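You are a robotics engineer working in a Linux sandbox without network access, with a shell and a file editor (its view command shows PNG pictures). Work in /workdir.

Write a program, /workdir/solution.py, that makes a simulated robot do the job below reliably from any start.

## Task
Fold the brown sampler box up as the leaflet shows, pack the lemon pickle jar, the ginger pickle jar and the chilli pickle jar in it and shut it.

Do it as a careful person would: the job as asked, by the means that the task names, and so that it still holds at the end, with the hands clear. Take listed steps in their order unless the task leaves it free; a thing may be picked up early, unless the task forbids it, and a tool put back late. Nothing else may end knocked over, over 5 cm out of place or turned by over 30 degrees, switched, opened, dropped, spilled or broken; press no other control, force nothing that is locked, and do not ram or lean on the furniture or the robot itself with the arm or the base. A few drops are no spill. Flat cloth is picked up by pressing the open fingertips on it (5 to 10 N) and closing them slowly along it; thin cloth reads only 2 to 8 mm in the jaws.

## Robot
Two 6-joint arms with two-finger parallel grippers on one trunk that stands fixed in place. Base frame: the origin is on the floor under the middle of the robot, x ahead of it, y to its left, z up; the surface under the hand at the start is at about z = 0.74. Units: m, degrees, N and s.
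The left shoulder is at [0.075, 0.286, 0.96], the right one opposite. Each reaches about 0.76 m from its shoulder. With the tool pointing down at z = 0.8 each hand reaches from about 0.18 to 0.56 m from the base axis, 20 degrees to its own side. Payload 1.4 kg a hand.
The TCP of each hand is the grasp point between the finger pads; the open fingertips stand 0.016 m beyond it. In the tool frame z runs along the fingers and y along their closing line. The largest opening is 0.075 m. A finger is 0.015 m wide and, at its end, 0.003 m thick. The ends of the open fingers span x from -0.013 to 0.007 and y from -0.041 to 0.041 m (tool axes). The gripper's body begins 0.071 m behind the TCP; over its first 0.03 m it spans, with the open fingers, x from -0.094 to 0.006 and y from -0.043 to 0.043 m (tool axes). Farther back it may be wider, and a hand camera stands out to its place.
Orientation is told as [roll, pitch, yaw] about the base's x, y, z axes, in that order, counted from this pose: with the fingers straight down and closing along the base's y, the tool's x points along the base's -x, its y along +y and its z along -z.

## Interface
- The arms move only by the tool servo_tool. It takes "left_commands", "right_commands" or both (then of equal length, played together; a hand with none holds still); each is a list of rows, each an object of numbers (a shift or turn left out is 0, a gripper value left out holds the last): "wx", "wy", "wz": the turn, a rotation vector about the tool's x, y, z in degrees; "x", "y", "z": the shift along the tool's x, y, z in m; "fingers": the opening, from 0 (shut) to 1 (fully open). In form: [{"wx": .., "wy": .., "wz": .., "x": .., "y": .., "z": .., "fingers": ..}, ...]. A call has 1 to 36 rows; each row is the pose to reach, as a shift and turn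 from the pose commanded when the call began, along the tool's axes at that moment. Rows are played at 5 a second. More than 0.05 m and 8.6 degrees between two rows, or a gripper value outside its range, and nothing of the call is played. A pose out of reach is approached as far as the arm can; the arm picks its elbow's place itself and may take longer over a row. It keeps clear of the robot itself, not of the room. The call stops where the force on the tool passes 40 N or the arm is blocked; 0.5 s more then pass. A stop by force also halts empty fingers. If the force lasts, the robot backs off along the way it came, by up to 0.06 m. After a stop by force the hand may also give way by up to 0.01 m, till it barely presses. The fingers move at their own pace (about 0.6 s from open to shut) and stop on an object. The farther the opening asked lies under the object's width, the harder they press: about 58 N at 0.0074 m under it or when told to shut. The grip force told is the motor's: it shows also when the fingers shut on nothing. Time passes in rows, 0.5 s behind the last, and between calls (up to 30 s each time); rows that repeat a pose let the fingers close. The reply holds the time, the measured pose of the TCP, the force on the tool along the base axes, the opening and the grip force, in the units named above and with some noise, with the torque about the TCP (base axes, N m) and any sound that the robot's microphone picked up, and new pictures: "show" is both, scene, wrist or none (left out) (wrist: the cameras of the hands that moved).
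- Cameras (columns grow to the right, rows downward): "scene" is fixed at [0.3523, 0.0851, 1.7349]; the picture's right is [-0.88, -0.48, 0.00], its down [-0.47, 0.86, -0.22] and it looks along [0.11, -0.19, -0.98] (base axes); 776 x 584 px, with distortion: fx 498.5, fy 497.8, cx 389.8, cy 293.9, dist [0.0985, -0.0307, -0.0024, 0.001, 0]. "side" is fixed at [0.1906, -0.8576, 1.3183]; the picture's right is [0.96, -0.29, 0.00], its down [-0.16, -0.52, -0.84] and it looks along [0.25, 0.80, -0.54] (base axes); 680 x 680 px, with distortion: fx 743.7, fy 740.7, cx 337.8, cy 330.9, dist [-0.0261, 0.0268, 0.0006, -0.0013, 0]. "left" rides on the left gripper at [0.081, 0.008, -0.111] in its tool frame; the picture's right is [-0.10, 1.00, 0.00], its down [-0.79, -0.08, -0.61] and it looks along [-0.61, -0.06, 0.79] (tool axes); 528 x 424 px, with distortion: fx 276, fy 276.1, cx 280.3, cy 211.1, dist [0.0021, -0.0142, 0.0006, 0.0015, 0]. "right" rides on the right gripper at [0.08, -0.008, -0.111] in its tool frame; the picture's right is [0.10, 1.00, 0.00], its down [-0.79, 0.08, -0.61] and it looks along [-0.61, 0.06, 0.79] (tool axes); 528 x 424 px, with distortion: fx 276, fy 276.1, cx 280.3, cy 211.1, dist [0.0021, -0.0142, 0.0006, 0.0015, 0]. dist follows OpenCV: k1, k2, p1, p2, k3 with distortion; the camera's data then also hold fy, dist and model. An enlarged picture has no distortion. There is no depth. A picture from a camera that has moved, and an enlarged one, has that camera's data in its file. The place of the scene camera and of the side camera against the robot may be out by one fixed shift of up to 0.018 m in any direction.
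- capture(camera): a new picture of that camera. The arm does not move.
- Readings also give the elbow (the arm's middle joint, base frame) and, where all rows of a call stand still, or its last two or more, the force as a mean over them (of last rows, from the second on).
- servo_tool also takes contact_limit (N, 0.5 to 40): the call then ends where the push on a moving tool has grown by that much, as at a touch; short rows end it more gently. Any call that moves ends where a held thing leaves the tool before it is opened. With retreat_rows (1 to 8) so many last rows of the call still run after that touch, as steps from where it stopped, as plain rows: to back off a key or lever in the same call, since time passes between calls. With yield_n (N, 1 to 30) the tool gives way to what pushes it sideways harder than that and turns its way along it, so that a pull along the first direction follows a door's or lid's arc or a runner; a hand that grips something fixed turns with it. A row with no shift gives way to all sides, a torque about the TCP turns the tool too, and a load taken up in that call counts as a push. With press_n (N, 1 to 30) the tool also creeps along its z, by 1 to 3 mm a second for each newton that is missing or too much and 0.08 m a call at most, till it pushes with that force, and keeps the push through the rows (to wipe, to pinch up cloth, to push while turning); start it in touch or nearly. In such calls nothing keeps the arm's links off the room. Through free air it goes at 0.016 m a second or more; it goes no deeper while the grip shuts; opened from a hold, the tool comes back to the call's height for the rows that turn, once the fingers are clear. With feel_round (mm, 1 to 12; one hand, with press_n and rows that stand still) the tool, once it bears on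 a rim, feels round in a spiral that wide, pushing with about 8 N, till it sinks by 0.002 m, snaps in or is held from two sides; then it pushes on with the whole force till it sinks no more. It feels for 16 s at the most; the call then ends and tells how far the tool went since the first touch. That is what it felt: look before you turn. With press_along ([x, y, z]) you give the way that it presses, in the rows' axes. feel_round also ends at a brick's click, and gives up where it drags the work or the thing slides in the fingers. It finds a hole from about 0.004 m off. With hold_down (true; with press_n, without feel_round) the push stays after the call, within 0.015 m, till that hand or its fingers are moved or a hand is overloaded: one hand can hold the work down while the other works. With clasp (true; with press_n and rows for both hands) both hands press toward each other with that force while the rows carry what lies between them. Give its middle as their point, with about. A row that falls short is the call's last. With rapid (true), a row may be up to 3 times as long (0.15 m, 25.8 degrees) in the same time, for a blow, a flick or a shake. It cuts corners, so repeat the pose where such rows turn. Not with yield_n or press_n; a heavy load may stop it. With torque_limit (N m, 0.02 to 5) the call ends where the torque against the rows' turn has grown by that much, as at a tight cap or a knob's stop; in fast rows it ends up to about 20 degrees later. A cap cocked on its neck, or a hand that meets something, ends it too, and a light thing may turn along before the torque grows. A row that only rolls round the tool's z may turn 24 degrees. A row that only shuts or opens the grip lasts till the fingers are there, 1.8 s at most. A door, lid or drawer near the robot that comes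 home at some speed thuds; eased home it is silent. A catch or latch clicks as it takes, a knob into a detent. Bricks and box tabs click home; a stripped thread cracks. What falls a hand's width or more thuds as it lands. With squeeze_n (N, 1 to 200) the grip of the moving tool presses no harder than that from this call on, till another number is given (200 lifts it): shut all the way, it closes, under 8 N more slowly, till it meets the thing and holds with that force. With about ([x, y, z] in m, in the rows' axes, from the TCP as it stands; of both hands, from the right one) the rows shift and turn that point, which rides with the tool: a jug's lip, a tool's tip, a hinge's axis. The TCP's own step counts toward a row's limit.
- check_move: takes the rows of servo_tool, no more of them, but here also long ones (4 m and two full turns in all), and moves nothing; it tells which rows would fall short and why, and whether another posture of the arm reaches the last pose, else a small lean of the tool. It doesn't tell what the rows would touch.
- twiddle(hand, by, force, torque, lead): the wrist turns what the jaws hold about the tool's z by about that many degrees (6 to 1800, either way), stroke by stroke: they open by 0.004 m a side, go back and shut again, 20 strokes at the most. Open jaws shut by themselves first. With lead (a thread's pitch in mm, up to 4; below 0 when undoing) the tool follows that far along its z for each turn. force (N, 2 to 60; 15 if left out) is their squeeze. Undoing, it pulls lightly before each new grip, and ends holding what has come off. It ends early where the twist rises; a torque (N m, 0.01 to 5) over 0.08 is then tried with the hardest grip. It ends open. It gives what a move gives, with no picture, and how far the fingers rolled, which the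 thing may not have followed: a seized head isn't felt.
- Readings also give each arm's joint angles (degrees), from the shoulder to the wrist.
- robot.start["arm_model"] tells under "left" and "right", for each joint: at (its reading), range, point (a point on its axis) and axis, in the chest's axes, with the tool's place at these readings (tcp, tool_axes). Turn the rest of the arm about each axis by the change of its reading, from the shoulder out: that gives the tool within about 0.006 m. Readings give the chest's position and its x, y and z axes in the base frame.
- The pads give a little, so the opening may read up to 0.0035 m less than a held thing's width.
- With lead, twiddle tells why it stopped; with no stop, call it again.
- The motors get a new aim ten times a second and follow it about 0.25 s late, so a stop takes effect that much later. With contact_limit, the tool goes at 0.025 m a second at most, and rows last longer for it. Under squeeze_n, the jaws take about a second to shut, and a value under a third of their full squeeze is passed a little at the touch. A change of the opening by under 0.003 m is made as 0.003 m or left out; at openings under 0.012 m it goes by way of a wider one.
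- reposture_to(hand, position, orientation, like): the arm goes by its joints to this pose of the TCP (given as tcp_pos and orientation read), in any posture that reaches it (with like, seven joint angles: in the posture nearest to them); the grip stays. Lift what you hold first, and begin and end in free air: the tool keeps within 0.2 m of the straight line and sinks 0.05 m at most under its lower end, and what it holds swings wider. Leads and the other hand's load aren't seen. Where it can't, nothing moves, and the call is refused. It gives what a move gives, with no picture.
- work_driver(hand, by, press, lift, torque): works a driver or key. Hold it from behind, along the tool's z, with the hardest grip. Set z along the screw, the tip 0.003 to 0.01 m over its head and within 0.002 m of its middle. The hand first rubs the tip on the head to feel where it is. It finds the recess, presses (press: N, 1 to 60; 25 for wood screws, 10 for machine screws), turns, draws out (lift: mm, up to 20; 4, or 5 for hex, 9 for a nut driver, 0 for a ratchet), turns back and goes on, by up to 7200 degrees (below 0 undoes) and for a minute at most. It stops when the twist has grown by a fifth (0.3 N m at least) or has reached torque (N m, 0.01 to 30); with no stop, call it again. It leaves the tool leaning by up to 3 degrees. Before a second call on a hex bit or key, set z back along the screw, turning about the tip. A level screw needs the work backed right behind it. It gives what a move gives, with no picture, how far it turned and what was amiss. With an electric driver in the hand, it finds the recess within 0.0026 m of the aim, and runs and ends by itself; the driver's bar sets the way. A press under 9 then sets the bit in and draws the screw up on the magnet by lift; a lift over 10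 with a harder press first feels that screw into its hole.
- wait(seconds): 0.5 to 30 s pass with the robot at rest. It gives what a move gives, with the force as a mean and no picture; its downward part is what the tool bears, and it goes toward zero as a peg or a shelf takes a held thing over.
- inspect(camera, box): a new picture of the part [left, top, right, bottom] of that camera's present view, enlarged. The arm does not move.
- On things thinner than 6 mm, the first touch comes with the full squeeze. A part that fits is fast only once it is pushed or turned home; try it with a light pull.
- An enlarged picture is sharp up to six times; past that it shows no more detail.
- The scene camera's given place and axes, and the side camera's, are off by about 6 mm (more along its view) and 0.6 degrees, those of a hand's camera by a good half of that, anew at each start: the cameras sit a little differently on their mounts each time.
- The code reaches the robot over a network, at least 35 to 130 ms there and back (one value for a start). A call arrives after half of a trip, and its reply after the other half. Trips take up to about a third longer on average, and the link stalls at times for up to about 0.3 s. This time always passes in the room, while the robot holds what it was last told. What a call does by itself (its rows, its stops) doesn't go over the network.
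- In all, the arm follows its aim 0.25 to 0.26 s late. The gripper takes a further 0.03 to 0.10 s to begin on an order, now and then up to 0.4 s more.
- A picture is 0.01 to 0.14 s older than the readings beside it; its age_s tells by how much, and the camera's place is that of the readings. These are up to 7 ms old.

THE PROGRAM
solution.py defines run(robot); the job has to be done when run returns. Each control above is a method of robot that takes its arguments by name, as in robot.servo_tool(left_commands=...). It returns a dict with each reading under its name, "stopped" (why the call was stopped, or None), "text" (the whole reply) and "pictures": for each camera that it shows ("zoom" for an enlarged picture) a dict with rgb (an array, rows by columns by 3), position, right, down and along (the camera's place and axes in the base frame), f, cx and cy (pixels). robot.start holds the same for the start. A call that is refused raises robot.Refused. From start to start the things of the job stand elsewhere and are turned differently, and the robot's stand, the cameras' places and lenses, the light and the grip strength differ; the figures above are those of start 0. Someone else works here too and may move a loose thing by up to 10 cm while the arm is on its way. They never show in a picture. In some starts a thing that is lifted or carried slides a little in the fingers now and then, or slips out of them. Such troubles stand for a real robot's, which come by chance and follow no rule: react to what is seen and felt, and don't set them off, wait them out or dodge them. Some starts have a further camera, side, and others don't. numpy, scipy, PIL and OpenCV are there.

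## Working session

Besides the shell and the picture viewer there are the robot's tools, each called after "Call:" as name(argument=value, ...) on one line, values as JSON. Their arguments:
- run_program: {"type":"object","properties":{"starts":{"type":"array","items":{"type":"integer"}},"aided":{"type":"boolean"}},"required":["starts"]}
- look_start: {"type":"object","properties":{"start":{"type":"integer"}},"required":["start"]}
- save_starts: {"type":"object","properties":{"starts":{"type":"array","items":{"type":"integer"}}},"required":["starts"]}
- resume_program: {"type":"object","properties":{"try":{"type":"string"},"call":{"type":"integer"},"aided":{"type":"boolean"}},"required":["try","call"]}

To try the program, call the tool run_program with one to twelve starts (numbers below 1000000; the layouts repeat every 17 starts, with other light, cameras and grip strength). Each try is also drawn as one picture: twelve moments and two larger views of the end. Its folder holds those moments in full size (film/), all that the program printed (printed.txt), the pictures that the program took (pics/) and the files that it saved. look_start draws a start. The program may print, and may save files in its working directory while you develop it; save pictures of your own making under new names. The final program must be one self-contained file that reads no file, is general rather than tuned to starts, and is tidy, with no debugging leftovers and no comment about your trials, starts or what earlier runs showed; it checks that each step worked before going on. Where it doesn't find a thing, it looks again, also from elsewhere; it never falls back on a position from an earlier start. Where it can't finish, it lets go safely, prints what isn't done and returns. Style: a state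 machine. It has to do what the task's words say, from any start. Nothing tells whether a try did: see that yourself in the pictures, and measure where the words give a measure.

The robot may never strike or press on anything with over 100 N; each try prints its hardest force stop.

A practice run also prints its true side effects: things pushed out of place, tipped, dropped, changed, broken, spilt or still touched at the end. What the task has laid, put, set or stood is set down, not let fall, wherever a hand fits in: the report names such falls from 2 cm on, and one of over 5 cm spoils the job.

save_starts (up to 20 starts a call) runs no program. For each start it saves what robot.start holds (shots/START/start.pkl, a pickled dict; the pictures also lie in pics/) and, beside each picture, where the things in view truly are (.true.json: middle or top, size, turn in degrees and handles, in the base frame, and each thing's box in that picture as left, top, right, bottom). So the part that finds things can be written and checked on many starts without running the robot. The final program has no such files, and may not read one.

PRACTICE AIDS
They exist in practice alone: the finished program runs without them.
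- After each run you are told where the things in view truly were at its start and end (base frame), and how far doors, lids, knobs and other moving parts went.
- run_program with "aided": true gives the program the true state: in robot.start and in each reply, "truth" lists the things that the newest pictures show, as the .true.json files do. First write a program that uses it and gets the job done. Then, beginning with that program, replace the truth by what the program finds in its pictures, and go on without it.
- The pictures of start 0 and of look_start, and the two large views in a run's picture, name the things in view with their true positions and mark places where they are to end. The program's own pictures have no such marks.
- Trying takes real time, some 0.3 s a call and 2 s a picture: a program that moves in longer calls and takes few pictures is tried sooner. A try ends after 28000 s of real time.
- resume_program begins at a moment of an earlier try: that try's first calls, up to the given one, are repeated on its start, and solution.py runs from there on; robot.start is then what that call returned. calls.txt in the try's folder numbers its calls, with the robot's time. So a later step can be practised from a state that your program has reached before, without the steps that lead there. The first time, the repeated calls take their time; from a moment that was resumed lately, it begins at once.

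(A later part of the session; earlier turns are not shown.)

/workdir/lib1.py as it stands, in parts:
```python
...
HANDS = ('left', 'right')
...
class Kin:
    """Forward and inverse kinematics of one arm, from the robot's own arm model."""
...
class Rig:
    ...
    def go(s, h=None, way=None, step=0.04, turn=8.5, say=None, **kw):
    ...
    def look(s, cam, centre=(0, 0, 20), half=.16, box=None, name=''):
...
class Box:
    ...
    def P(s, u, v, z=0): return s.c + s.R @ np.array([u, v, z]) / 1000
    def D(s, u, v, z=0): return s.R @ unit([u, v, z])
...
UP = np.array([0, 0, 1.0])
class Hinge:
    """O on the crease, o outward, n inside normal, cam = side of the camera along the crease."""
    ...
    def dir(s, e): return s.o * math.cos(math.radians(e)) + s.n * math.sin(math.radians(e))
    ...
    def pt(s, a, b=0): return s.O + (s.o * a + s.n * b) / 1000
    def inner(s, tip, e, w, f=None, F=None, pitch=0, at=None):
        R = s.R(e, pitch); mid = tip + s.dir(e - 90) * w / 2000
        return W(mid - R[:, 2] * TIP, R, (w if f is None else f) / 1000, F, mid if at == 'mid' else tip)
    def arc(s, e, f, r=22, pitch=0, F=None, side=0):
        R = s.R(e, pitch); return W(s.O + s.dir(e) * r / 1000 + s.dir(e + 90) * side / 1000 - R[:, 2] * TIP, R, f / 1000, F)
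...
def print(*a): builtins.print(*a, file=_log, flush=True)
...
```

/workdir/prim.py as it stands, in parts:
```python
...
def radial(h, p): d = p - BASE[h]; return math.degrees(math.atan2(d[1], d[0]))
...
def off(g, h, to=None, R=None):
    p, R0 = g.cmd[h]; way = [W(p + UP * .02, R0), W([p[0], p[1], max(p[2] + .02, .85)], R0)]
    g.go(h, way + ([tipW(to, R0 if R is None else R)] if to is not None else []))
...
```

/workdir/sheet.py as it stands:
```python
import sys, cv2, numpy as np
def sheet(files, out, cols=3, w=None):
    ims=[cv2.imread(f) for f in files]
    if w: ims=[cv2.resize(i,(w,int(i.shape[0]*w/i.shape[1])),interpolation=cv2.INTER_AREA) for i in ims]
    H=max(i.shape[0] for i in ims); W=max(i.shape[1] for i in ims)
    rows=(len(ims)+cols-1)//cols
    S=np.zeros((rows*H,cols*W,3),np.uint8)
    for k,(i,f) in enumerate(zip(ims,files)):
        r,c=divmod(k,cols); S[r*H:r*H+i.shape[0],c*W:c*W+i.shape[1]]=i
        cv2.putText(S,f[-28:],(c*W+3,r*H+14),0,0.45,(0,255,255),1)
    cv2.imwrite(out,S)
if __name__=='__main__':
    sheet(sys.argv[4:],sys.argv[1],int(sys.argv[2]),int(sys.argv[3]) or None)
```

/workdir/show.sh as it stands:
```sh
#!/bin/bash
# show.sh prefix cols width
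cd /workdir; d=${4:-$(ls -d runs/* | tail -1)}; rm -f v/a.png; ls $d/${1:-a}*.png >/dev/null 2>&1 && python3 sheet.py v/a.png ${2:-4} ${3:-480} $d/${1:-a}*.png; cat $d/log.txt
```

```bash
cd /workdir && ./show.sh a 4 400
```

```text
resumed 0.0003 /workdir/runs/041_start0/rec.pkl
lean    t354.4 l tip(79 2 20) z(-0.20 0.01 -0.98) F(-3 -4 -1) T(-0.0 0.0 -0.0) w25.4 g2
off     t356.4 r tip(-133 -93 118) z(0.34 -0.03 -0.94) F(2 -5 0) T(-0.0 0.0 -0.0) w20.1 g0
  >> 0  Lbe=82 Lfe=89 Lside=88 Lwing=1 Rfe=89 Rside=88 front=88 inner=73 top=80 box 391 -97 742 84 0
low     t358.7 l tip(74 2 8) z(0.01 0.01 -1.00) F(2 3 2) T(-0.0 0.0 -0.1) w33.7 g2
  >> 1  Rbe=74 top=75 box 395 -96 742 84 0
sq      t360.4 l tip(74 5 7) z(0.01 -0.00 -1.00) F(1 3 0) T(0.0 -0.0 -0.0) w29.0 g2
  >> 2  inner=80 box 396 -98 742 85 0
sq      t361.6 l tip(77 4 6) z(0.01 -0.00 -1.00) F(-3 -3 -1) T(-0.0 -0.0 0.0) w25.7 g3
  >> 3  inner=84
   ! stopped in row 2 (left hand): the held thing left the tool
sq      t363.9 l tip(79 5 7) z(0.01 -0.00 -1.00) F(-1 0 -0) T(-0.0 0.0 0.0) w21.1 g3
  >> 4  inner=88 top=78 box 395 -100 742 85 0
   ! stopped in row 2 (left hand): the held thing left the tool
sq      t366.4 l tip(82 3 10) z(-0.00 -0.00 -1.00) F(-3 -5 -3) T(0.0 -0.0 -0.0) w18.8 g3
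  >> 5  inner=91 box 396 -98 744 85 1
sq      t367.6 l tip(81 4 8) z(0.00 -0.00 -1.00) F(-2 -1 1) T(-0.0 0.0 0.0) w17.2 g8
  >> 6  inner=95 top=75
sq      t369.0 l tip(84 5 8) z(0.00 0.00 -1.00) F(-3 -3 -1) T(-0.0 -0.0 0.0) w13.5 g9
  >> 7  front=89 inner=104 top=70 box 395 -99 742 85 1
sq      t370.2 l tip(85 4 8) z(0.00 0.00 -1.00) F(-2 -3 0) T(0.1 -0.0 0.0) w10.2 g9
  >> 8  inner=109 top=69
sq      t371.4 l tip(88 3 8) z(0.01 0.01 -1.00) F(4 6 0) T(-0.0 -0.0 0.0) w8.6 g26
  >> 9  back=-1 inner=108 top=72 box 395 -98 745 86 1
ease    t372.6 l tip(85 2 10) z(-0.00 0.00 -1.00) F(3 4 0) T(-0.0 -0.0 0.0) w11.9 g0
  >> 10  back=0 top=70 box 396 -98 742 85 0
open    t373.8 l tip(81 5 10) z(-0.00 0.00 -1.00) F(-0 -2 1) T(0.0 0.1 -0.0) w20.1 g1
  >> 11  inner=98 top=68
  >> 12  
```

```bash
cd /workdir && cat tk.py | head -20; cat runs/044_start0/calls.txt | tail -32 | tr '\n' ';'; cat > off.py <<'EOF'
import builtins, pickle
src=open('lib1.py').read().split('import builtins')[0]+open('prim.py').read()
exec(src)
shot=pickle.load(open('shots/0/start.pkl','rb'))
K={h:Kin(shot['arm_model'][h],np.array([0,0,.96])) for h in HANDS}
def mkB(x,y,u): return Box([{'name':'brown sampler box','centre':[x,y,.741],'yaw':u+90}])
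def ik(h,w):
    best=None
    az=math.radians(radial(h,w[0]))
    for q0 in (K[h].q0,):
        q,m=K[h].ik(w[0],w[1],q0)
        if best is None or m>best[1]: best=(q,m)
    return np.round(np.degrees(best[0])).astype(int).tolist(),round(best[1])
EOF
python3 - <<'EOF'
exec(open('/workdir/off.py').read())
B=mkB(.395,-.098,85)
for cam in (1,-1):
  for v in (-45,45):
    for e in (135,150,160):
      H=Hinge(B.P(83,v,52),B.D(1,0),UP,B.D(0,cam))
      print(cam,v,e,ik('right',H.arc(e,0,r=-12)))
EOF
```

```text
exec(open('lib0.py').read().split('import builtins')[0]); exec(open('kin.py').read())
s=pickle.load(open('shots/0/start.pkl','rb'))
K={h:Kin(s['arm_model'][h],np.array([0,0,.96])) for h in HANDS}
if __name__=='__main__':
    for h,p,o in [('right',[.4646,-.2195,.7937],[23.9,-.1,58.1]),('left',[.3199,-.0656,.7942],[-18,-22.1,-24.7]),('left',[.2237,.0023,.8326],[37.5,-8.6,-97.1]),('left',[.2202,.0134,.8675],[33.7,-11,-87.3])]:
        q,m=K[h].ik(np.array(p),rpy(*o)); print(np.degrees(q).round(1),m); P,R,pts,_=K[h].fk(q); print(pts[2:].round(3).tolist(),'cam',P+R@[.081,.008,-.111])
191 351.5 s servo_tool;192 351.6 s inspect;193 352.9 s servo_tool;194 353.1 s capture;195 354.4 s servo_tool;196 356.4 s servo_tool;197 356.5 s inspect;198 358.7 s servo_tool;199 358.8 s inspect;200 360.4 s servo_tool;201 360.6 s inspect;202 361.6 s servo_tool;203 361.8 s inspect;204 363.1 s servo_tool;205 363.9 s servo_tool;206 364.1 s inspect;207 365.4 s servo_tool;208 366.4 s servo_tool;209 366.6 s inspect;210 367.6 s servo_tool;211 367.9 s inspect;212 369.0 s servo_tool;213 369.1 s inspect;214 370.2 s servo_tool;215 370.3 s inspect;216 371.4 s servo_tool;217 371.5 s inspect;218 372.6 s servo_tool;219 372.7 s inspect;220 373.8 s servo_tool;221 373.9 s inspect;222 374.1 s inspect;1 -45 135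 ([20, 49, 92, 16, 50, 34], 48)
1 -45 150 ([17, 51, 100, -4, 37, 39], 35)
1 -45 160 ([16, 55, 103, -23, 29, 48], 27)
1 45 135 ([26, 36, 118, -2, 53, 41], 51)
1 45 150 ([23, 41, 125, -25, 40, 46], 38)
1 45 160 ([21, 48, 128, -46, 32, 55], 30)
-1 -45 135 ([26, 36, 118, -2, 53, -139], -21)
-1 -45 150 ([23, 41, 125, -25, 40, -134], -16)
-1 -45 160 ([21, 48, 127, -45, 32, -125], -7)
-1 45 135 ([35, 26, 139, -18, 57, -130], -12)
-1 45 150 ([31, 35, 146, -47, 46, -124], -6)
-1 45 160 ([29, 46, 147, -70, 39, -117], 1)
```

```bash
cd /workdir && cat > e14.py <<'EOF'
def main(robot):
    g=Rig(robot,0); B=g.B
    H=Hinge(B.P(86.5,0,1.5),B.D(1,0),UP,B.D(0,1))
    def A(z,w,e,f,u=90,F=None): return H.inner(B.P(u,0,z)-H.dir(e-90)*w/1000,e,w,f,F)
    g.go('left',[A(12,20,85,20),A(20,26,70,26),A(22,29,57,29)],say='lean'); g.look('left')
    S=Hinge(B.P(0,-35,12),B.D(1,0),UP,B.D(0,1))
    def T(u,z=0,e=135): return S.inner(S.pt(u,z),e,0)
    g.go('right',[T(-10,90,120),T(20,20),T(40,0)],say='in'); g.look('right')
    for u in (55,65,72,78,82):
        g.go('right',[T(u)]*2,say='push'); g.look('right')
    for z,f in ((19,29),(16,29),(13,29),(13,26),(13,23),(10,20)):
        g.go('left',[A(z,29,57,f)]*2,say='press'); g.look('right')
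    g.go('left',[A(24,32,57,32)]*2,say='ease'); g.go('right',[T(50)]*2,say='off'); g.look('right')
EOF
cat lib1.py prim.py e14.py > solution.py
```

```text
(no output)
```

Call:
resume_program(try="044_start0", call=220, aided=true)

```text
start 0: the program ran to its end; ended at 396 s after 30 calls; force stops 0; side effects: sampler front is still touched; sampler inner is still touched; sampler left side is still touched; picture: runs/045_start0/film.png
truly, at the start (base frame, m): brown sampler box middle [0.341, -0.12, 0.741], turned 148.0 degrees; lemon pickle jar middle [0.472, 0.058, 0.76], turned 74.0 degrees; brown sampler box inside top [0.34, -0.122, 0.743], turned 148.0 degrees; ginger pickle jar middle [0.641, -0.131, 0.76], turned -167.0 degrees; chilli pickle jar middle [0.616, 0.123, 0.76], turned -70.0 degrees; brown sampler box back wall middle [0.282, -0.215, 0.741], turned to -0.0 degrees (shut 90.0, open 0.0); brown sampler box left back ear middle [0.372, -0.27, 0.741], turned to 0.0 degrees (shut 90.0, open 0.0); brown sampler box left side middle [0.431, -0.176, 0.741], turned to 0.0 degrees (shut 90.0, open 0.0); brown sampler box lid middle [0.226, -0.305, 0.741], turned to 0.0 degrees (shut 90.0, open 0.0); brown sampler box right back ear middle [0.192, -0.158, 0.741], turned to 0.0 degrees (shut 90.0, open 0.0); brown sampler box left lid wing middle [0.306, -0.358, 0.741], turned to 0.0 degrees (shut 90.0, open 0.0); brown sampler box right front ear middle [0.31, 0.031, 0.741], turned to -0.0 degrees (shut 90.0, open 0.0); brown sampler box right side middle [0.25, -0.064, 0.741], turned to 0.0 degrees (shut 90.0, open 0.0); brown sampler box front wall middle [0.399, -0.026, 0.741], turned to -0.0 degrees (shut 90.0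, open 0.0); brown sampler box left front ear middle [0.49, -0.081, 0.741], turned to -0.0 degrees (shut 90.0, open 0.0); brown sampler box right lid wing middle [0.143, -0.257, 0.741], turned to 0.0 degrees (shut 90.0, open 0.0)
truly, at the end (base frame, m): brown sampler box middle [0.42, -0.091, 0.741], turned -170.0 degrees; lemon pickle jar middle [0.521, 0.19, 0.76], turned 89.0 degrees; brown sampler box inside top [0.42, -0.093, 0.743], turned -170.0 degrees; ginger pickle jar middle [0.641, -0.131, 0.76], turned -167.0 degrees; chilli pickle jar middle [0.616, 0.123, 0.76], turned -70.0 degrees; brown sampler box wall top middle [0.405, -0.006, 0.792], turned to 59.0 degrees (shut 90.0, open 0.0); brown sampler box front wall middle [0.405, -0.004, 0.766], turned to 86.9 degrees (shut 90.0, open 0.0); brown sampler box inner wall middle [0.409, -0.027, 0.779], turned to 74.1 degrees (shut 90.0, open 0.0); brown sampler box right front ear middle [0.352, -0.018, 0.768], turned to 89.2 degrees (shut 90.0, open 0.0); brown sampler box left side middle [0.502, -0.077, 0.766], turned to 86.0 degrees (shut 90.0, open 0.0); brown sampler box left back ear middle [0.49, -0.167, 0.768], turned to 81.6 degrees (shut 90.0, open 0.0); brown sampler box right side middle [0.338, -0.105, 0.766], turned to 86.0 degrees (shut 90.0, open 0.0); brown sampler box back wall middle [0.439, -0.201, 0.741], turned to 0.0 degrees (shut 90.0, open 0.0); brown sampler box right back ear middle [0.38, -0.191, 0.768], turned to 73.1 degrees (shut 90.0, open 0.0); brown sampler box lid middle [0.457, -0.305, 0.742], turned to -0.0 degrees (shut 90.0, open 0.0); brown sampler box left lid wing middle [0.552, -0.292, 0.742], turned to 1.4 degrees (shut 90.0, open 0.0)
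truly, parts that move: brown sampler box back wall turns from 90 (shut) to 0 (open) degrees: -0 at the start, -1.6 to 1 on the way, 0 at the end; brown sampler box left back ear turns from 90 (shut) to 0 (open) degrees: 0 at the start, 0 to 82.3 on the way, 81.6 at the end; brown sampler box left side turns from 90 (shut) to 0 (open) degrees: 0 at the start, 0 to 88.4 on the way, 86 at the end; brown sampler box lid turns from 90 (shut) to 0 (open) degrees: 0 at the start, -0.6 to 1.1 on the way, -0 at the end; brown sampler box right back ear turns from 90 (shut) to 0 (open) degrees: 0 at the start, 0 to 73.6 on the way, 73.1 at the end; brown sampler box left lid wing turns from 90 (shut) to 0 (open) degrees: 0 at the start, 0 to 1.4 on the way, 1.4 at the end; brown sampler box right front ear turns from 90 (shut) to 0 (open) degrees: -0 at the start, -0 to 89.9 on the way, 89.2 at the end; brown sampler box right side turns from 90 (shut) to 0 (open) degrees: 0 at the start, 0 to 88.4 on the way, 86 at the end
```

```bash
cd /workdir && ./show.sh a 4 400
```

```text
resumed 0.0005 /workdir/runs/044_start0/rec.pkl
lean    t375.9 l tip(79 1 29) z(-0.53 0.00 -0.85) F(-2 -7 -1) T(0.1 -0.0 0.0) w30.7 g3
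  >> 0  Lbe=82 Lfe=89 Lside=88 Lwing=1 Rfe=89 Rside=88 front=87 inner=83 lid=1 top=60 box 400 -92 746 86 2
in      t379.5 r tip(35 -44 30) z(0.73 -0.03 -0.68) F(-6 -0 8) T(-0.3 0.2 -0.2) w0.0 g43
  >> 1  Rbe=73 front=88 inner=86 box 404 -93 748 89 5
push    t380.7 r tip(49 -42 29) z(0.73 -0.07 -0.68) F(-3 1 6) T(-0.2 0.2 -0.2) w0.0 g44
  >> 2   box 408 -92 747 -268 4
push    t381.9 r tip(55 -41 28) z(0.72 -0.11 -0.68) F(-4 5 8) T(-0.4 0.3 -0.2) w0.0 g44
  >> 3  inner=88 box 411 -92 747 -266 4
push    t383.1 r tip(62 -41 28) z(0.72 -0.13 -0.68) F(-3 4 6) T(-0.1 0.1 -0.0) w0.0 g44
  >> 4   box 414 -92 747 -264 4
push    t384.3 r tip(66 -42 27) z(0.71 -0.16 -0.68) F(-3 3 7) T(-0.2 0.2 -0.1) w0.0 g44
  >> 5   box 416 -91 747 -263 4
push    t385.6 r tip(66 -42 27) z(0.71 -0.17 -0.69) F(-5 2 7) T(-0.2 0.2 -0.1) w0.0 g44
  >> 6  inner=90
press   t386.8 l tip(77 4 28) z(-0.51 0.13 -0.85) F(2 1 2) T(-0.1 -0.1 0.0) w28.1 g2
  >> 7  
press   t388.1 l tip(76 5 26) z(-0.51 0.13 -0.85) F(2 -0 2) T(0.0 -0.1 0.0) w28.1 g3
  >> 8  lid=-0 box 418 -91 743 -261 1
press   t389.3 l tip(76 5 23) z(-0.51 0.14 -0.85) F(1 -0 5) T(-0.1 -0.1 0.1) w28.1 g2
  >> 9   box 419 -91 741 -261 0
press   t390.7 l tip(76 6 23) z(-0.51 0.14 -0.85) F(2 1 5) T(-0.2 -0.3 0.1) w27.1 g13
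  >> 10  top=61
press   t392.1 l tip(77 6 23) z(-0.52 0.14 -0.85) F(1 -2 5) T(-0.2 -0.5 0.3) w26.1 g24
  >> 11  inner=93
press   t393.8 l tip(77 8 23) z(-0.51 0.14 -0.85) F(2 -4 9) T(-0.1 -0.8 0.4) w24.4 g34
  >> 12  back=-2 inner=94 top=62 box 420 -91 744 -261 2
ease    t395.0 l tip(77 8 30) z(-0.51 0.14 -0.85) F(1 0 -3) T(0.1 -0.1 0.1) w32.3 g0
off     t396.0 r tip(40 -32 25) z(0.71 -0.19 -0.68) F(2 -3 1) T(-0.1 0.1 0.1) w0.0 g44
  >> 13  Lside=86 Rside=86 back=0 inner=74 top=59 box 420 -91 741 -260 0
```

View /workdir/v/a.png

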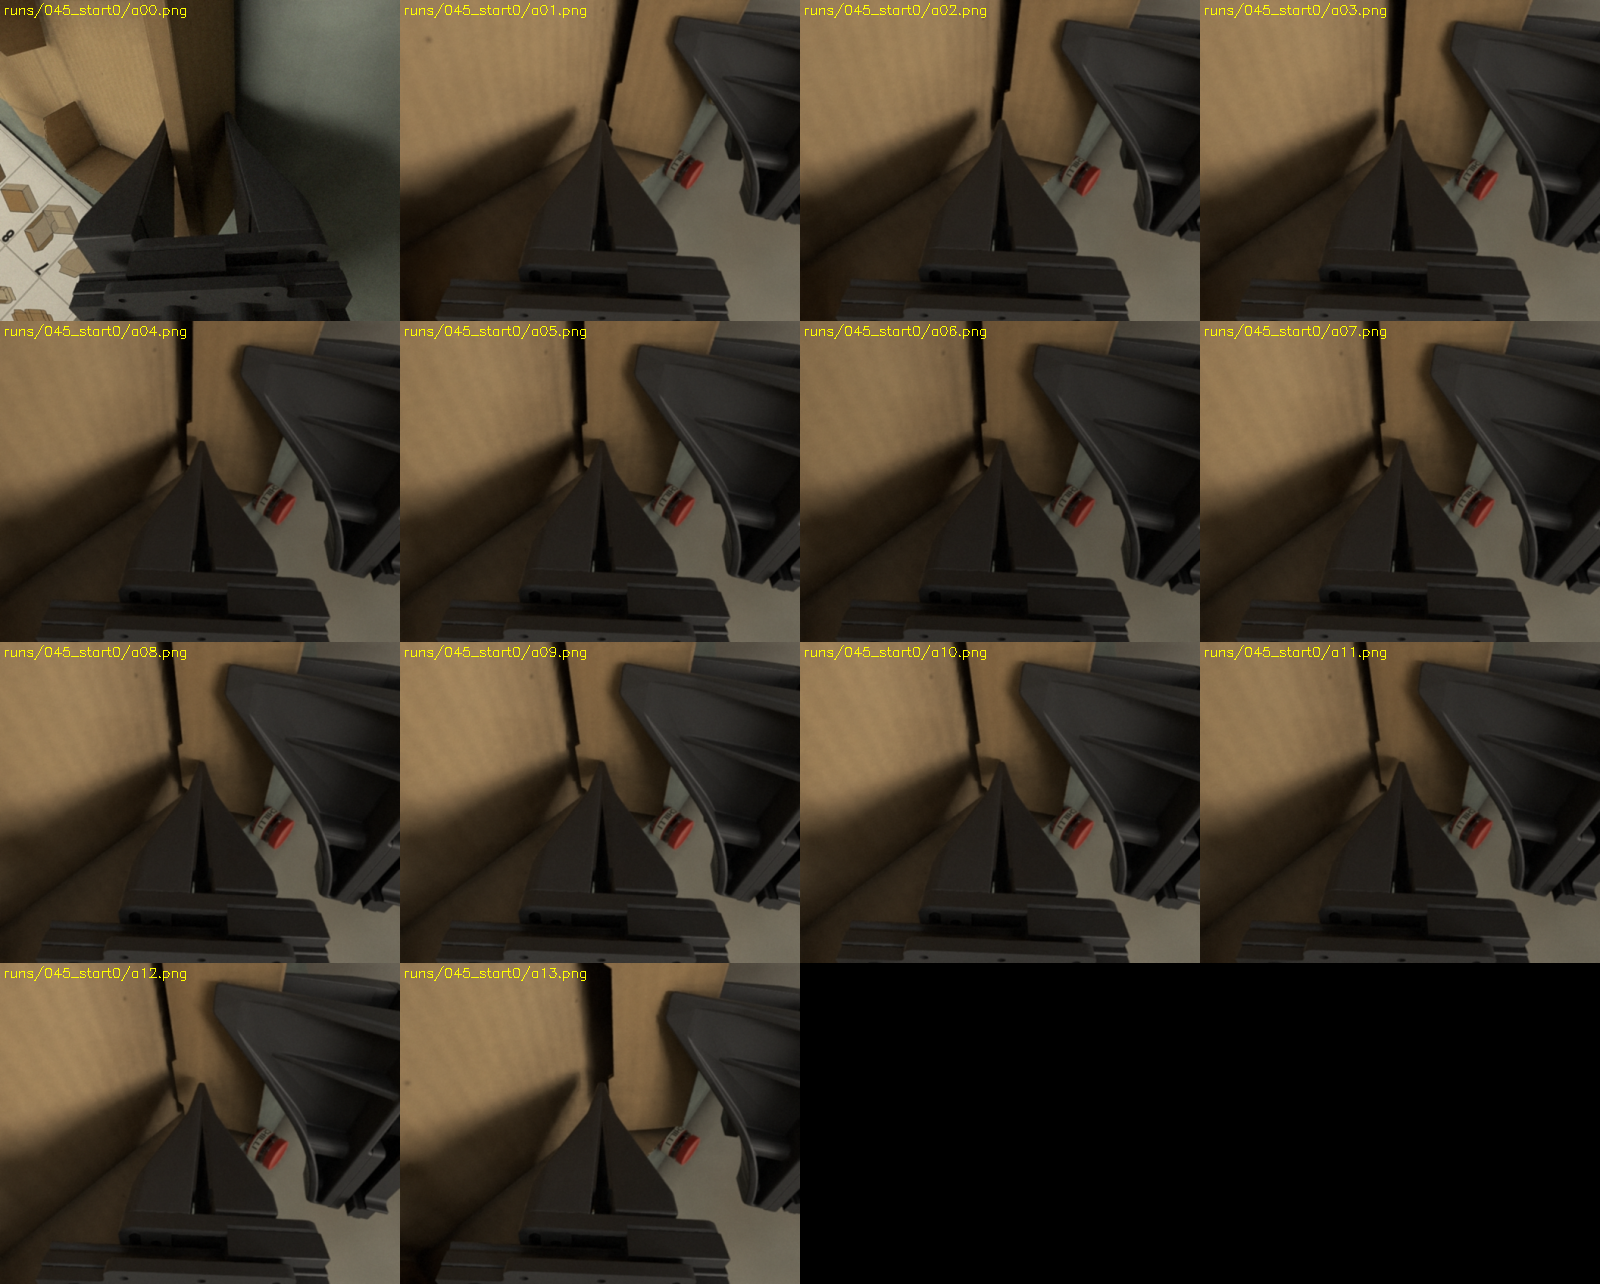

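```bash
cd /workdir && cat > e14.py <<'EOF'
def main(robot):
    g=Rig(robot,0); B=g.B
    H=Hinge(B.P(86.5,0,1.5),B.D(1,0),UP,B.D(0,1))
    def A(z,w,e,f,u=90,F=None,v=45): return H.inner(B.P(u,v,z)-H.dir(e-90)*w/1000,e,w,f,F)
    g.go('left',[A(12,20,85,24,v=0),A(20,30,75,36,v=0,u=92),A(24,36,65,40,v=20,u=94),A(26,36,55,36,u=92),A(24,32,50,32)],say='lean'); g.look('left')
    B=g.B
    S=Hinge(B.P(0,5,12),B.D(1,0),UP,B.D(0,1))
    def T(u,z=0,e=135): return S.inner(S.pt(u,z),e,0)
    g.go('right',[T(-10,90,120),T(10,20),T(30,0)],say='in'); g.look('right')
    for u in (50,62,72,78,84):
        g.go('right',[T(u)]*2,say='push'); g.look('right')
    for z,f in ((20,32),(16,32),(12,32),(12,28),(12,24),(6,24)):
        g.go('left',[A(z,32,50,f)]*2,say='press'); g.look('right')
    g.go('left',[A(26,36,50,36)]*2,say='ease'); g.go('right',[T(50)]*2,say='off'); g.look('right')
EOF
cat lib1.py prim.py e14.py > solution.py
```

```text
(no output)
```

Call:
resume_program(try="044_start0", call=220, aided=true)

```text
start 0: the program ran to its end; ended at 397 s after 30 calls; force stops 0; side effects: sampler front is still touched; sampler inner is still touched; sampler left side is still touched; picture: runs/046_start0/film.png
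truly, at the start (base frame, m): brown sampler box middle [0.341, -0.12, 0.741], turned 148.0 degrees; lemon pickle jar middle [0.472, 0.058, 0.76], turned 74.0 degrees; brown sampler box inside top [0.34, -0.122, 0.743], turned 148.0 degrees; ginger pickle jar middle [0.641, -0.131, 0.76], turned -167.0 degrees; chilli pickle jar middle [0.616, 0.123, 0.76], turned -70.0 degrees; brown sampler box back wall middle [0.282, -0.215, 0.741], turned to -0.0 degrees (shut 90.0, open 0.0); brown sampler box left back ear middle [0.372, -0.27, 0.741], turned to 0.0 degrees (shut 90.0, open 0.0); brown sampler box left side middle [0.431, -0.176, 0.741], turned to 0.0 degrees (shut 90.0, open 0.0); brown sampler box lid middle [0.226, -0.305, 0.741], turned to 0.0 degrees (shut 90.0, open 0.0); brown sampler box right back ear middle [0.192, -0.158, 0.741], turned to 0.0 degrees (shut 90.0, open 0.0); brown sampler box left lid wing middle [0.306, -0.358, 0.741], turned to 0.0 degrees (shut 90.0, open 0.0); brown sampler box right front ear middle [0.31, 0.031, 0.741], turned to -0.0 degrees (shut 90.0, open 0.0); brown sampler box right side middle [0.25, -0.064, 0.741], turned to 0.0 degrees (shut 90.0, open 0.0); brown sampler box front wall middle [0.399, -0.026, 0.741], turned to -0.0 degrees (shut 90.0, open 0.0); brown sampler box left front ear middle [0.49, -0.081, 0.741], turned to -0.0 degrees (shut 90.0, open 0.0); brown sampler box right lid wing middle [0.143, -0.257, 0.741], turned to 0.0 degrees (shut 90.0, open 0.0)
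truly, at the end (base frame, m): brown sampler box middle [0.368, -0.098, 0.741], turned -173.0 degrees; lemon pickle jar middle [0.521, 0.19, 0.76], turned 89.0 degrees; brown sampler box inside top [0.369, -0.099, 0.743], turned -173.0 degrees; ginger pickle jar middle [0.641, -0.131, 0.76], turned -167.0 degrees; chilli pickle jar middle [0.616, 0.123, 0.76], turned -70.0 degrees; brown sampler box right front ear middle [0.304, -0.02, 0.768], turned to 87.1 degrees (shut 90.0, open 0.0); brown sampler box wall top middle [0.356, 0.002, 0.791], turned to 40.2 degrees (shut 90.0, open 0.0); brown sampler box inner wall middle [0.359, -0.023, 0.792], turned to 72.6 degrees (shut 90.0, open 0.0); brown sampler box front wall middle [0.357, -0.004, 0.765], turned to 72.2 degrees (shut 90.0, open 0.0); brown sampler box left front ear middle [0.412, -0.007, 0.768], turned to 87.1 degrees (shut 90.0, open 0.0); brown sampler box left side middle [0.451, -0.087, 0.766], turned to 85.3 degrees (shut 90.0, open 0.0); brown sampler box right side middle [0.285, -0.108, 0.766], turned to 85.3 degrees (shut 90.0, open 0.0); brown sampler box left back ear middle [0.435, -0.177, 0.768], turned to 81.6 degrees (shut 90.0, open 0.0); brown sampler box right back ear middle [0.323, -0.195, 0.768], turned to 73.0 degrees (shut 90.0, open 0.0); brown sampler box back wall middle [0.382, -0.208, 0.741], turned to 0.0 degrees (shut 90.0, open 0.0); brown sampler box lid middle [0.395, -0.313, 0.741], turned to -0.0 degrees (shut 90.0, open 0.0)
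truly, parts that move: brown sampler box back wall turns from 90 (shut) to 0 (open) degrees: -0 at the start, -0 to 0.1 on the way, 0 at the end; brown sampler box left back ear turns from 90 (shut) to 0 (open) degrees: 0 at the start, 0 to 81.8 on the way, 81.6 at the end; brown sampler box left side turns from 90 (shut) to 0 (open) degrees: 0 at the start, 0 to 88 on the way, 85.3 at the end; brown sampler box lid turns from 90 (shut) to 0 (open) degrees: 0 at the start, -0.1 to 0 on the way, -0 at the end; brown sampler box right back ear turns from 90 (shut) to 0 (open) degrees: 0 at the start, 0 to 73.1 on the way, 73 at the end; brown sampler box left lid wing turns from 90 (shut) to 0 (open) degrees: 0 at the start, 0 to 1.2 on the way, 1.2 at the end; brown sampler box right front ear turns from 90 (shut) to 0 (open) degrees: -0 at the start, -0 to 89.5 on the way, 87.1 at the end; brown sampler box right side turns from 90 (shut) to 0 (open) degrees: 0 at the start, 0 to 87.9 on the way, 85.3 at the end
```

```bash
cd /workdir && ./show.sh a 5 320
```

```text
resumed 0.0005 /workdir/runs/044_start0/rec.pkl
lean    t376.2 l tip(78 44 37) z(-0.64 -0.00 -0.77) F(0 -0 2) T(0.0 -0.1 0.0) w31.4 g1
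  >> 0  Lbe=82 Lfe=88 Lside=86 Lwing=1 Rfe=88 Rside=86 front=79 inner=66 top=50 box 363 -98 741 89 0
in      t379.8 r tip(27 -5 21) z(0.71 -0.02 -0.70) F(-2 5 6) T(-0.4 0.2 -0.2) w0.0 g44
  >> 1  Rbe=73
push    t381.0 r tip(48 -5 21) z(0.71 -0.03 -0.70) F(-2 2 4) T(-0.2 0.1 -0.1) w0.0 g44
  >> 2   box 365 -98 741 -270 0
push    t382.2 r tip(60 -5 21) z(0.71 -0.04 -0.70) F(-2 3 5) T(-0.2 0.1 -0.1) w0.0 g44
  >> 3   box 367 -98 741 -268 0
push    t383.4 r tip(67 -6 19) z(0.71 -0.07 -0.71) F(-7 4 8) T(-0.4 0.2 -0.2) w0.0 g44
  >> 4   box 368 -96 741 -268 0
push    t384.8 r tip(68 -7 18) z(0.70 -0.07 -0.71) F(-10 3 9) T(-0.7 0.3 -0.4) w0.0 g44
  >> 5  inner=70 top=47 box 369 -94 741 -267 0
push    t386.0 r tip(69 -8 17) z(0.69 -0.08 -0.72) F(-12 5 12) T(-1.0 0.4 -0.5) w0.0 g44
  >> 6  inner=72 top=45 box 371 -92 741 -266 0
press   t387.2 l tip(77 21 34) z(-0.63 0.01 -0.77) F(11 -10 10) T(-0.0 -0.0 0.2) w33.0 g9
  >> 7  inner=75 top=43
press   t388.4 l tip(77 22 33) z(-0.64 0.01 -0.77) F(15 -7 17) T(-0.1 -0.1 0.3) w33.0 g10
  >> 8  
press   t389.6 l tip(77 21 31) z(-0.64 0.03 -0.77) F(17 -7 20) T(-0.1 -0.1 0.3) w33.7 g13
  >> 9  inner=78 top=41
press   t391.0 l tip(76 21 31) z(-0.64 0.03 -0.77) F(15 -8 17) T(-0.1 -0.2 0.4) w31.4 g29
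  >> 10  front=81 inner=92 top=31
press   t392.9 l tip(75 22 31) z(-0.64 0.03 -0.77) F(12 -8 16) T(0.1 -0.2 0.6) w28.4 g35
  >> 11  front=84 inner=109 top=17 box 372 -94 741 -264 0
press   t394.1 l tip(76 22 30) z(-0.65 0.05 -0.76) F(19 -7 28) T(-0.2 -0.4 0.7) w27.7 g33
  >> 12  inner=112 top=13
ease    t395.4 l tip(82 38 34) z(-0.62 0.09 -0.78) F(2 -2 -2) T(-0.1 -0.1 0.1) w36.0 g2
off     t396.4 r tip(46 -4 21) z(0.72 -0.10 -0.69) F(2 -1 1) T(-0.1 0.1 0.0) w0.0 g44
  >> 13  Lfe=87 Lside=85 Rfe=87 Rside=85 front=72 inner=73 top=40 box 368 -98 741 -263 0
```

View /workdir/v/a.png

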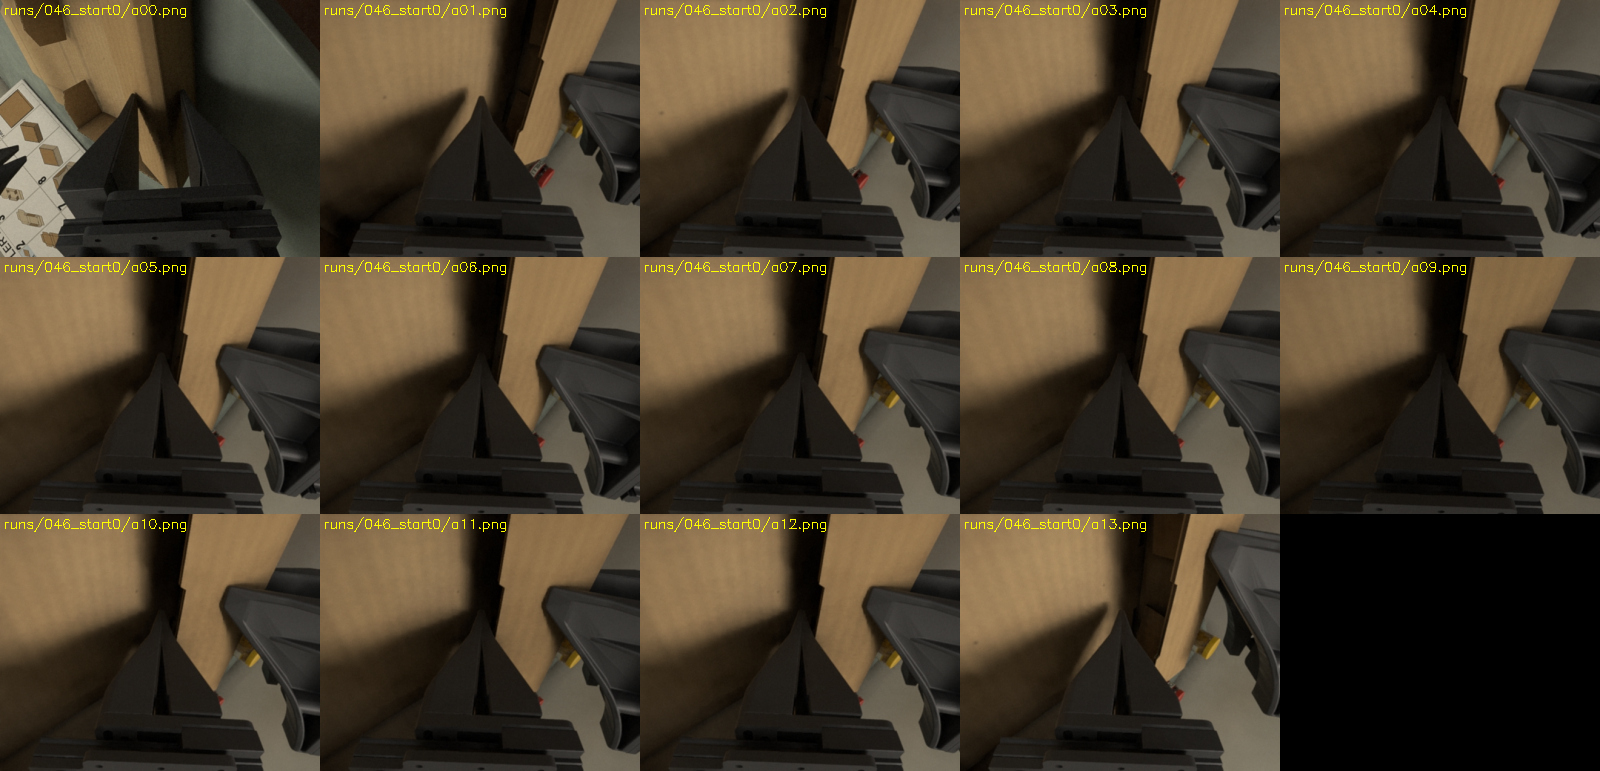

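```bash
cd /workdir && for n in 032 033 035 036 037 038 039 040; do echo == $n; sed -n '/^def main/,$p' runs/${n}_start0/solution.py | tail -n +3 | cut -c1-190; cut -c1-130 runs/${n}_start0/log.txt | tail -12; done 2>&1 | head -130
```

```text
== 032
    p,R=g.cmd['left']
    g.go('left',[W(f=.016)]*3,say='ease'); g.look('left')
    g.go('left',[W(f=.04)]*3+[W(p+UP*.06)],say='open'); g.look('left'); g.look('side',(60,0,20),half=.1)
    R=yawR(-7,0)
    g.go('left',[tipW(B.P(83,0,70),R,0)]*3+[tipW(B.P(83,0,z),R,0) for z in (62,58,55,52,50,48,46,44,42)],say='press'); g.look('left')
    g.go('left',[tipW(B.P(83,0,z),R,0) for z in (40,38,36)],say='press'); g.look('left')
    g.go('left',[tipW(B.P(83,0,90),R,0)],say='up'); g.look('left'); g.look('side',(60,0,20),half=.1)
ease    t341.3 l tip(84 4 25) z(-0.02 0.00 -1.00) F(-2 -3 2) T(0.0 -0.0 -0.0) w15.8 g2
  >> 0  {'Lbe': 82.3, 'Lfe': 89.5, 'Lside': 87.6, 'Lwing': 1.2, 'Rbe': 73.6, 'Rfe': 89.5, 'Rside': 87.6, 'front wall': 89.0, 'inne
open    t343.3 l tip(88 4 77) z(-0.00 0.00 -1.00) F(-0 -0 -2) T(-0.0 0.0 -0.0) w39.9 g0
  >> 1  {'Lbe': 82.3, 'Lfe': 85.2, 'Lside': 87.4, 'Lwing': 1.2, 'Rbe': 73.6, 'Rfe': 82.2, 'Rside': 77.7, 'front wall': 51.0, 'inne
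  >> 2  {'Lbe': 82.3, 'Lfe': 85.2, 'Lside': 87.4, 'Lwing': 1.2, 'Rbe': 73.6, 'Rfe': 82.2, 'Rside': 77.7, 'front wall': 51.0, 'inne
press   t346.7 l tip(73 -0 53) z(-0.05 0.01 -1.00) F(-1 -0 11) T(0.0 0.0 -0.0) w0.0 g44
  >> 3  {'Lbe': 82.3, 'Lfe': 89.1, 'Lside': 87.7, 'Lwing': 1.2, 'Rbe': 73.6, 'Rfe': 102.1, 'Rside': 87.4, 'front wall': 61.0, 'inn
press   t348.1 l tip(69 -0 50) z(-0.07 0.00 -1.00) F(-2 -2 17) T(-0.0 0.0 -0.0) w0.0 g44
  >> 4  {'Lbe': 82.3, 'Lfe': 95.4, 'Lside': 88.3, 'Lwing': 1.2, 'Rbe': 73.6, 'Rfe': 108.5, 'Rside': 89.3, 'front wall': 66.3, 'inn
up      t349.3 l tip(83 2 89) z(-0.01 0.01 -1.00) F(2 4 -1) T(-0.0 0.1 0.0) w0.0 g45
  >> 5  {'Lbe': 82.3, 'Lfe': 85.2, 'Lside': 87.5, 'Lwing': 1.2, 'Rbe': 73.6, 'Rfe': 82.2, 'Rside': 77.7, 'front wall': 50.8, 'inne
  >> 6  {'Lbe': 82.3, 'Lfe': 85.2, 'Lside': 87.5, 'Lwing': 1.2, 'Rbe': 73.6, 'Rfe': 82.2, 'Rside': 77.7, 'front wall': 50.8, 'inne
== 033
    H=Hinge(B.P(86.5,0,1.5),B.D(1,0),UP,B.D(0,1))
    def at(u,z,f,e=90): R=H.R(e); return tipW(B.P(u,0,z),R,f/1000)
    g.go('left',[at(82,z,8) for z in (18,16,14,12,10)],say='down'); g.look('left')
    g.go('left',[at(78,z,8) for z in (10,8,6)],say='down'); g.look('left')
    g.go('left',[at(74,z,8) for z in (6,4,2)],say='down'); g.look('left')
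    g.go('left',[at(82,z,8) for z in (2,0,-2)],say='down'); g.look('left')
    g.go('left',[at(82,z,4) for z in (-2,-4,-6)],say='down'); g.look('left')
    g.go('left',[at(82,10,16)]*3,say='ease'); g.look('left')
    g.go('left',[at(82,10,24)]*3,say='ease'); g.look('left'); g.look('side',(60,0,20),half=.1)
  >> 1  {'Lbe': 82.3, 'Lfe': 89.6, 'Lside': 88.2, 'Lwing': 1.2, 'Rbe': 73.6, 'Rfe': 89.6, 'Rside': 88.4, 'front wall': 89.9, 'inne
down    t342.6 l tip(84 6 11) z(0.03 0.02 -1.00) F(3 1 12) T(-0.0 0.1 -0.1) w9.2 g9
  >> 2  {'Lbe': 82.3, 'Lfe': 89.6, 'Lside': 88.2, 'Lwing': 1.2, 'Rbe': 73.6, 'Rfe': 89.6, 'Rside': 88.4, 'front wall': 90.0, 'inne
down    t344.2 l tip(86 4 5) z(0.01 0.01 -1.00) F(3 3 10) T(-0.2 -0.0 -0.1) w9.2 g9
  >> 3  {'Lbe': 82.3, 'Lfe': 89.6, 'Lside': 88.2, 'Lwing': 1.2, 'Rbe': 73.6, 'Rfe': 89.6, 'Rside': 88.4, 'front wall': 89.9, 'inne
down    t345.6 l tip(86 5 5) z(0.02 0.02 -1.00) F(-0 -0 15) T(-0.4 -0.1 -0.2) w8.6 g37
  >> 4  {'Lbe': 82.3, 'Lfe': 89.6, 'Lside': 88.2, 'Lwing': 1.2, 'Rbe': 73.6, 'Rfe': 89.6, 'Rside': 88.4, 'front wall': 89.9, 'inne
ease    t347.0 l tip(83 3 8) z(-0.00 0.01 -1.00) F(-2 -3 -2) T(0.1 -0.0 -0.0) w15.8 g2
  >> 5  {'Lbe': 82.3, 'Lfe': 89.6, 'Lside': 88.4, 'Lwing': 1.2, 'Rbe': 73.6, 'Rfe': 89.6, 'Rside': 88.0, 'front wall': 89.4, 'inne
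ease    t349.0 l tip(80 3 8) z(-0.01 0.01 -1.00) F(-0 1 0) T(0.0 -0.1 -0.0) w24.1 g0
  >> 6  {'Lbe': 82.3, 'Lfe': 89.5, 'Lside': 87.5, 'Lwing': 1.2, 'Rbe': 73.6, 'Rfe': 89.5, 'Rside': 87.6, 'front wall': 88.8, 'inne
  >> 7  {'Lbe': 82.3, 'Lfe': 89.5, 'Lside': 87.5, 'Lwing': 1.2, 'Rbe': 73.6, 'Rfe': 89.5, 'Rside': 87.6, 'front wall': 88.8, 'inne
== 035
    H=Hinge(B.P(86.5,0,1.5),B.D(1,0),UP,B.D(0,1))
    def at(v,z,f,p=0,u=81): return tipW(B.P(u,v,z),H.R(90,p),f/1000)
    g.go('left',[at(0,18,13),at(0,18,13)]+[at(v,18,13) for v in (15,30,45)],say='slide'); g.look('left')
    g.go('left',[at(45,18,13,-p) for p in (8,16,22)]+[at(45,18,8,-22)]*3,say='lean'); g.look('left'); g.look('side',(60,0,20),half=.1)
    for z in (12,6,0,-6,-12):
        g.go('left',[at(45,z+3,8,-24),at(45,z,8,-24)],say='press'); g.look('left')
        if g.force('left')[2]>28: break
    g.go('left',[at(45,20,8,-22),at(45,20,25,-22),at(45,20,25,-22)],say='ease'); g.look('left'); g.look('side',(60,0,20),half=.1)
resumed 0.0006 /workdir/runs/031_start0/rec.pkl
   ! ['stopped in row 1 (left hand): the held thing left the tool; the commanded pose is now the measured one']
slide   t339.3 l tip(84 5 23) z(-0.01 0.01 -1.00) F(0 0 0) T(-0.0 0.0 0.0) w13.5 g3
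MOVE FELL SHORT
== 036
    H=Hinge(B.P(86.5,0,1.5),B.D(1,0),UP,B.D(0,1))
    def at(v,z,f,p=0,u=81): return tipW(B.P(u,v,z),H.R(90,p),f/1000)
    g.go('left',[at(0,20,18),at(0,20,18)]+[at(v,18,18) for v in (15,30,45)],say='slide'); g.look('left')
    g.go('left',[at(45,18,18,-p) for p in (8,16,22)]+[at(45,18,8,-22)]*3,say='lean'); g.look('left'); g.look('side',(60,0,20),half=.1)
    for z in (12,6,0,-6,-12):
        g.go('left',[at(45,z+3,8,-24),at(45,z,8,-24)],say='press'); g.look('left')
        if g.force('left')[2]>28: break
    g.go('left',[at(45,20,8,-22),at(45,20,25,-22),at(45,20,25,-22)],say='ease'); g.look('left'); g.look('side',(60,0,20),half=.1)
resumed 0.0006 /workdir/runs/031_start0/rec.pkl
slide   t339.8 l tip(79 27 16) z(-0.00 -0.07 -1.00) F(-2 -7 -2) T(-0.1 -0.0 0.0) w18.2 g3
  >> 0  {'Lbe': 82.3, 'Lfe': 89.5, 'Lside': 87.5, 'Lwing': 1.2, 'Rbe': 73.6, 'Rfe': 89.5, 'Rside': 87.6, 'front wall': 89.0, 'inne
   ! ['left hand out of reach, approached as far as the arm can: row 2 (row 2: the arm would meet the other arm; short by 0.003 m 
lean    t341.0 l tip(81 33 16) z(-0.00 0.06 -1.00) F(4 3 2) T(-0.1 -0.0 0.0) w18.2 g3
MOVE FELL SHORT
== 037
    H=Hinge(B.P(86.5,0,1.5),B.D(1,0),UP,B.D(0,1))
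    def at(v,z,f,p=0,u=81): return tipW(B.P(u,v,z),H.R(90,p),f/1000)
    p,R=g.cmd['right']; g.go('right',[W(p+UP*.008,R,.03)]*3); off(g,'right',B.P(-200,0,120),yawR(20,0))
    g.go('left',[at(42,18,18,0)]+[at(42,18,18,-p) for p in (8,16,20)]+[at(42,18,8,-20)]*3,say='lean'); g.look('left'); g.look('side',(60,0,20),half=.1)
    for p,z in ((22,12),(24,8),(26,4),(28,0),(30,-2),(32,-4),(34,-4)):
        g.go('left',[at(42,z+2,8,-p+1),at(42,z,8,-p)],say='press'); g.look('left')
        if g.force('left')[2]>30 or g.ang['wall top']>86: break
    g.look('side',(60,0,20),half=.1)
    g.go('left',[at(42,20,8,-20),at(42,20,25,-20),at(42,20,25,-20)],say='ease'); g.look('left'); g.look('side',(60,0,20),half=.1)
  >> 6  {'Lbe': 82.2, 'Lfe': 89.7, 'Lside': 88.2, 'Lwing': 1.2, 'Rbe': 73.6, 'Rfe': 89.7, 'Rside': 88.2, 'back wall': -0.8, 'front
   ! ['left hand out of reach, approached as far as the arm can: row 1 (row 1: the arm would meet the other arm; short by 0.006 m 
press   t349.5 l tip(84 25 18) z(0.00 -0.01 -1.00) F(2 1 -0) T(-0.0 -0.1 0.0) w8.6 g36
  >> 7  {'Lbe': 82.2, 'Lfe': 89.7, 'Lside': 88.2, 'Lwing': 1.2, 'Rbe': 73.6, 'Rfe': 89.7, 'Rside': 88.2, 'back wall': -0.8, 'front
   ! ['left hand out of reach, approached as far as the arm can: row 1 (row 1: the arm would meet the other arm; short by 0.006 m 
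press   t350.6 l tip(85 25 18) z(0.00 -0.01 -1.00) F(1 2 1) T(-0.0 -0.1 0.0) w8.6 g35
  >> 8  {'Lbe': 82.2, 'Lfe': 89.7, 'Lside': 88.2, 'Lwing': 1.2, 'Rbe': 73.6, 'Rfe': 89.7, 'Rside': 88.2, 'back wall': -0.8, 'front
  >> 9  {'Lbe': 82.2, 'Lfe': 89.7, 'Lside': 88.2, 'Lwing': 1.2, 'Rbe': 73.6, 'Rfe': 89.7, 'Rside': 88.2, 'back wall': -0.8, 'front
   ! ['left hand out of reach, approached as far as the arm can: row 1 (row 1: the arm would meet the other arm; short by 0.001 m 
ease    t351.8 l tip(85 25 18) z(0.00 -0.01 -1.00) F(1 1 0) T(-0.0 -0.1 0.0) w8.6 g36
  >> 10  {'Lbe': 82.2, 'Lfe': 89.7, 'Lside': 88.2, 'Lwing': 1.2, 'Rbe': 73.6, 'Rfe': 89.7, 'Rside': 88.2, 'back wall': -0.8, 'fron
  >> 11  {'Lbe': 82.2, 'Lfe': 89.7, 'Lside': 88.2, 'Lwing': 1.2, 'Rbe': 73.6, 'Rfe': 89.7, 'Rside': 88.2, 'back wall': -0.8, 'fron
== 038
    H=Hinge(B.P(86.5,0,1.5),B.D(1,0),UP,B.D(0,1))
    def at(v,z,f,p=0,u=81): return tipW(B.P(u,v,z),H.R(90,p),f/1000)
    g.go('left',[at(0,20,18),at(0,20,18)]+[at(v,18,18) for v in (15,30,45,60,60)],say='slide')
    p,R=g.cmd['right']; g.go('right',[W(p+UP*.008,R,.03)]*3+[W(p-R[:,2]*.07+B.D(-1,0)*.02,R),tipW(B.P(-220,0,120),yawR(20,0))])
    g.go('left',[at(45,18,18,0)]+[at(45,18,18,-p) for p in (8,16,20)]+[at(45,18,8,-20)]*3,say='lean'); g.look('left'); g.look('side',(60,0,20),half=.1)
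    for p,z in ((22,12),(24,8),(26,4),(28,0),(30,-2),(32,-4),(34,-4)):
        g.go('left',[at(45,z+2,8,-p+1),at(45,z,8,-p)],say='press'); g.look('left')
        if g.force('left')[2]>30 or g.ang['wall top']>86: break
    g.look('side',(60,0,20),half=.1)
    g.go('left',[at(45,20,8,-20),at(45,20,25,-20),at(45,20,25,-20)],say='ease'); g.look('left'); g.look('side',(60,0,20),half=.1)
resumed 0.0006 /workdir/runs/031_start0/rec.pkl
slide   t340.1 l tip(78 44 16) z(-0.01 -0.07 -1.00) F(-1 -6 -2) T(-0.1 0.0 0.0) w18.2 g3
lean    t346.2 l tip(79 44 20) z(-0.01 0.33 -0.95) F(-3 -4 6) T(-0.4 -0.1 -0.1) w8.6 g34
  >> 0  Lfe=90 Lside=88 Lwing=1 Rfe=90 Rside=88 back=-1 front=90 inner=113 top=67 box 387 -102 743 85 1
  >> 1  
   ! left hand OOR: row 1 (row 1: joint 4 at its end (1 is at the shoulder); short by 0.003 m and 1.0 degrees)
press   t347.6 l tip(87 41 20) z(0.00 0.33 -0.94) F(-3 -5 5) T(-0.4 -0.0 -0.1) w8.6 g34
MOVE FELL SHORT
== 039
    H=Hinge(B.P(86.5,0,1.5),B.D(1,0),UP,B.D(0,1))
    def at(u,z,w,e=90,f=None): return H.inner(B.P(u,0,z),e,w,f)
    for u,z,w in ((57,26,33),(60,22,29),(63,17,26),(66,12,23),(69,7,20),(72,2,16),(75,-2,12),(77,-5,8)):
        g.go('left',[at(u,z,w,88)],say='s'); g.look('left')
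    g.go('left',[at(77,-3,8,88,f=0)]*3,say='shut'); g.look('left')
    g.go('left',[at(70,10,25)]*3,say='ease'); g.look('left'); g.look('side',(60,0,20),half=.1)
  >> 4  front=89 inner=97
s       t344.2 l tip(82 3 5) z(-0.03 0.01 -1.00) F(-2 -4 3) T(0.0 -0.1 -0.1) w14.9 g3
  >> 5  inner=104
s       t345.7 l tip(84 2 4) z(-0.02 0.01 -1.00) F(2 3 8) T(-0.1 -0.0 -0.1) w11.9 g6
  >> 6  inner=107
s       t346.7 l tip(84 3 3) z(-0.03 0.01 -1.00) F(-3 -6 11) T(0.2 -0.2 -0.2) w9.9 g14
  >> 7  front=90 inner=110
shut    t348.1 l tip(84 3 3) z(-0.03 0.01 -1.00) F(-3 -6 9) T(0.5 -0.7 -0.4) w8.9 g54
  >> 8  
ease    t350.1 l tip(82 2 8) z(-0.01 0.01 -1.00) F(-1 0 -2) T(0.0 -0.1 -0.1) w25.1 g1
  >> 9  front=89 inner=101 top=63
  >> 10  
```

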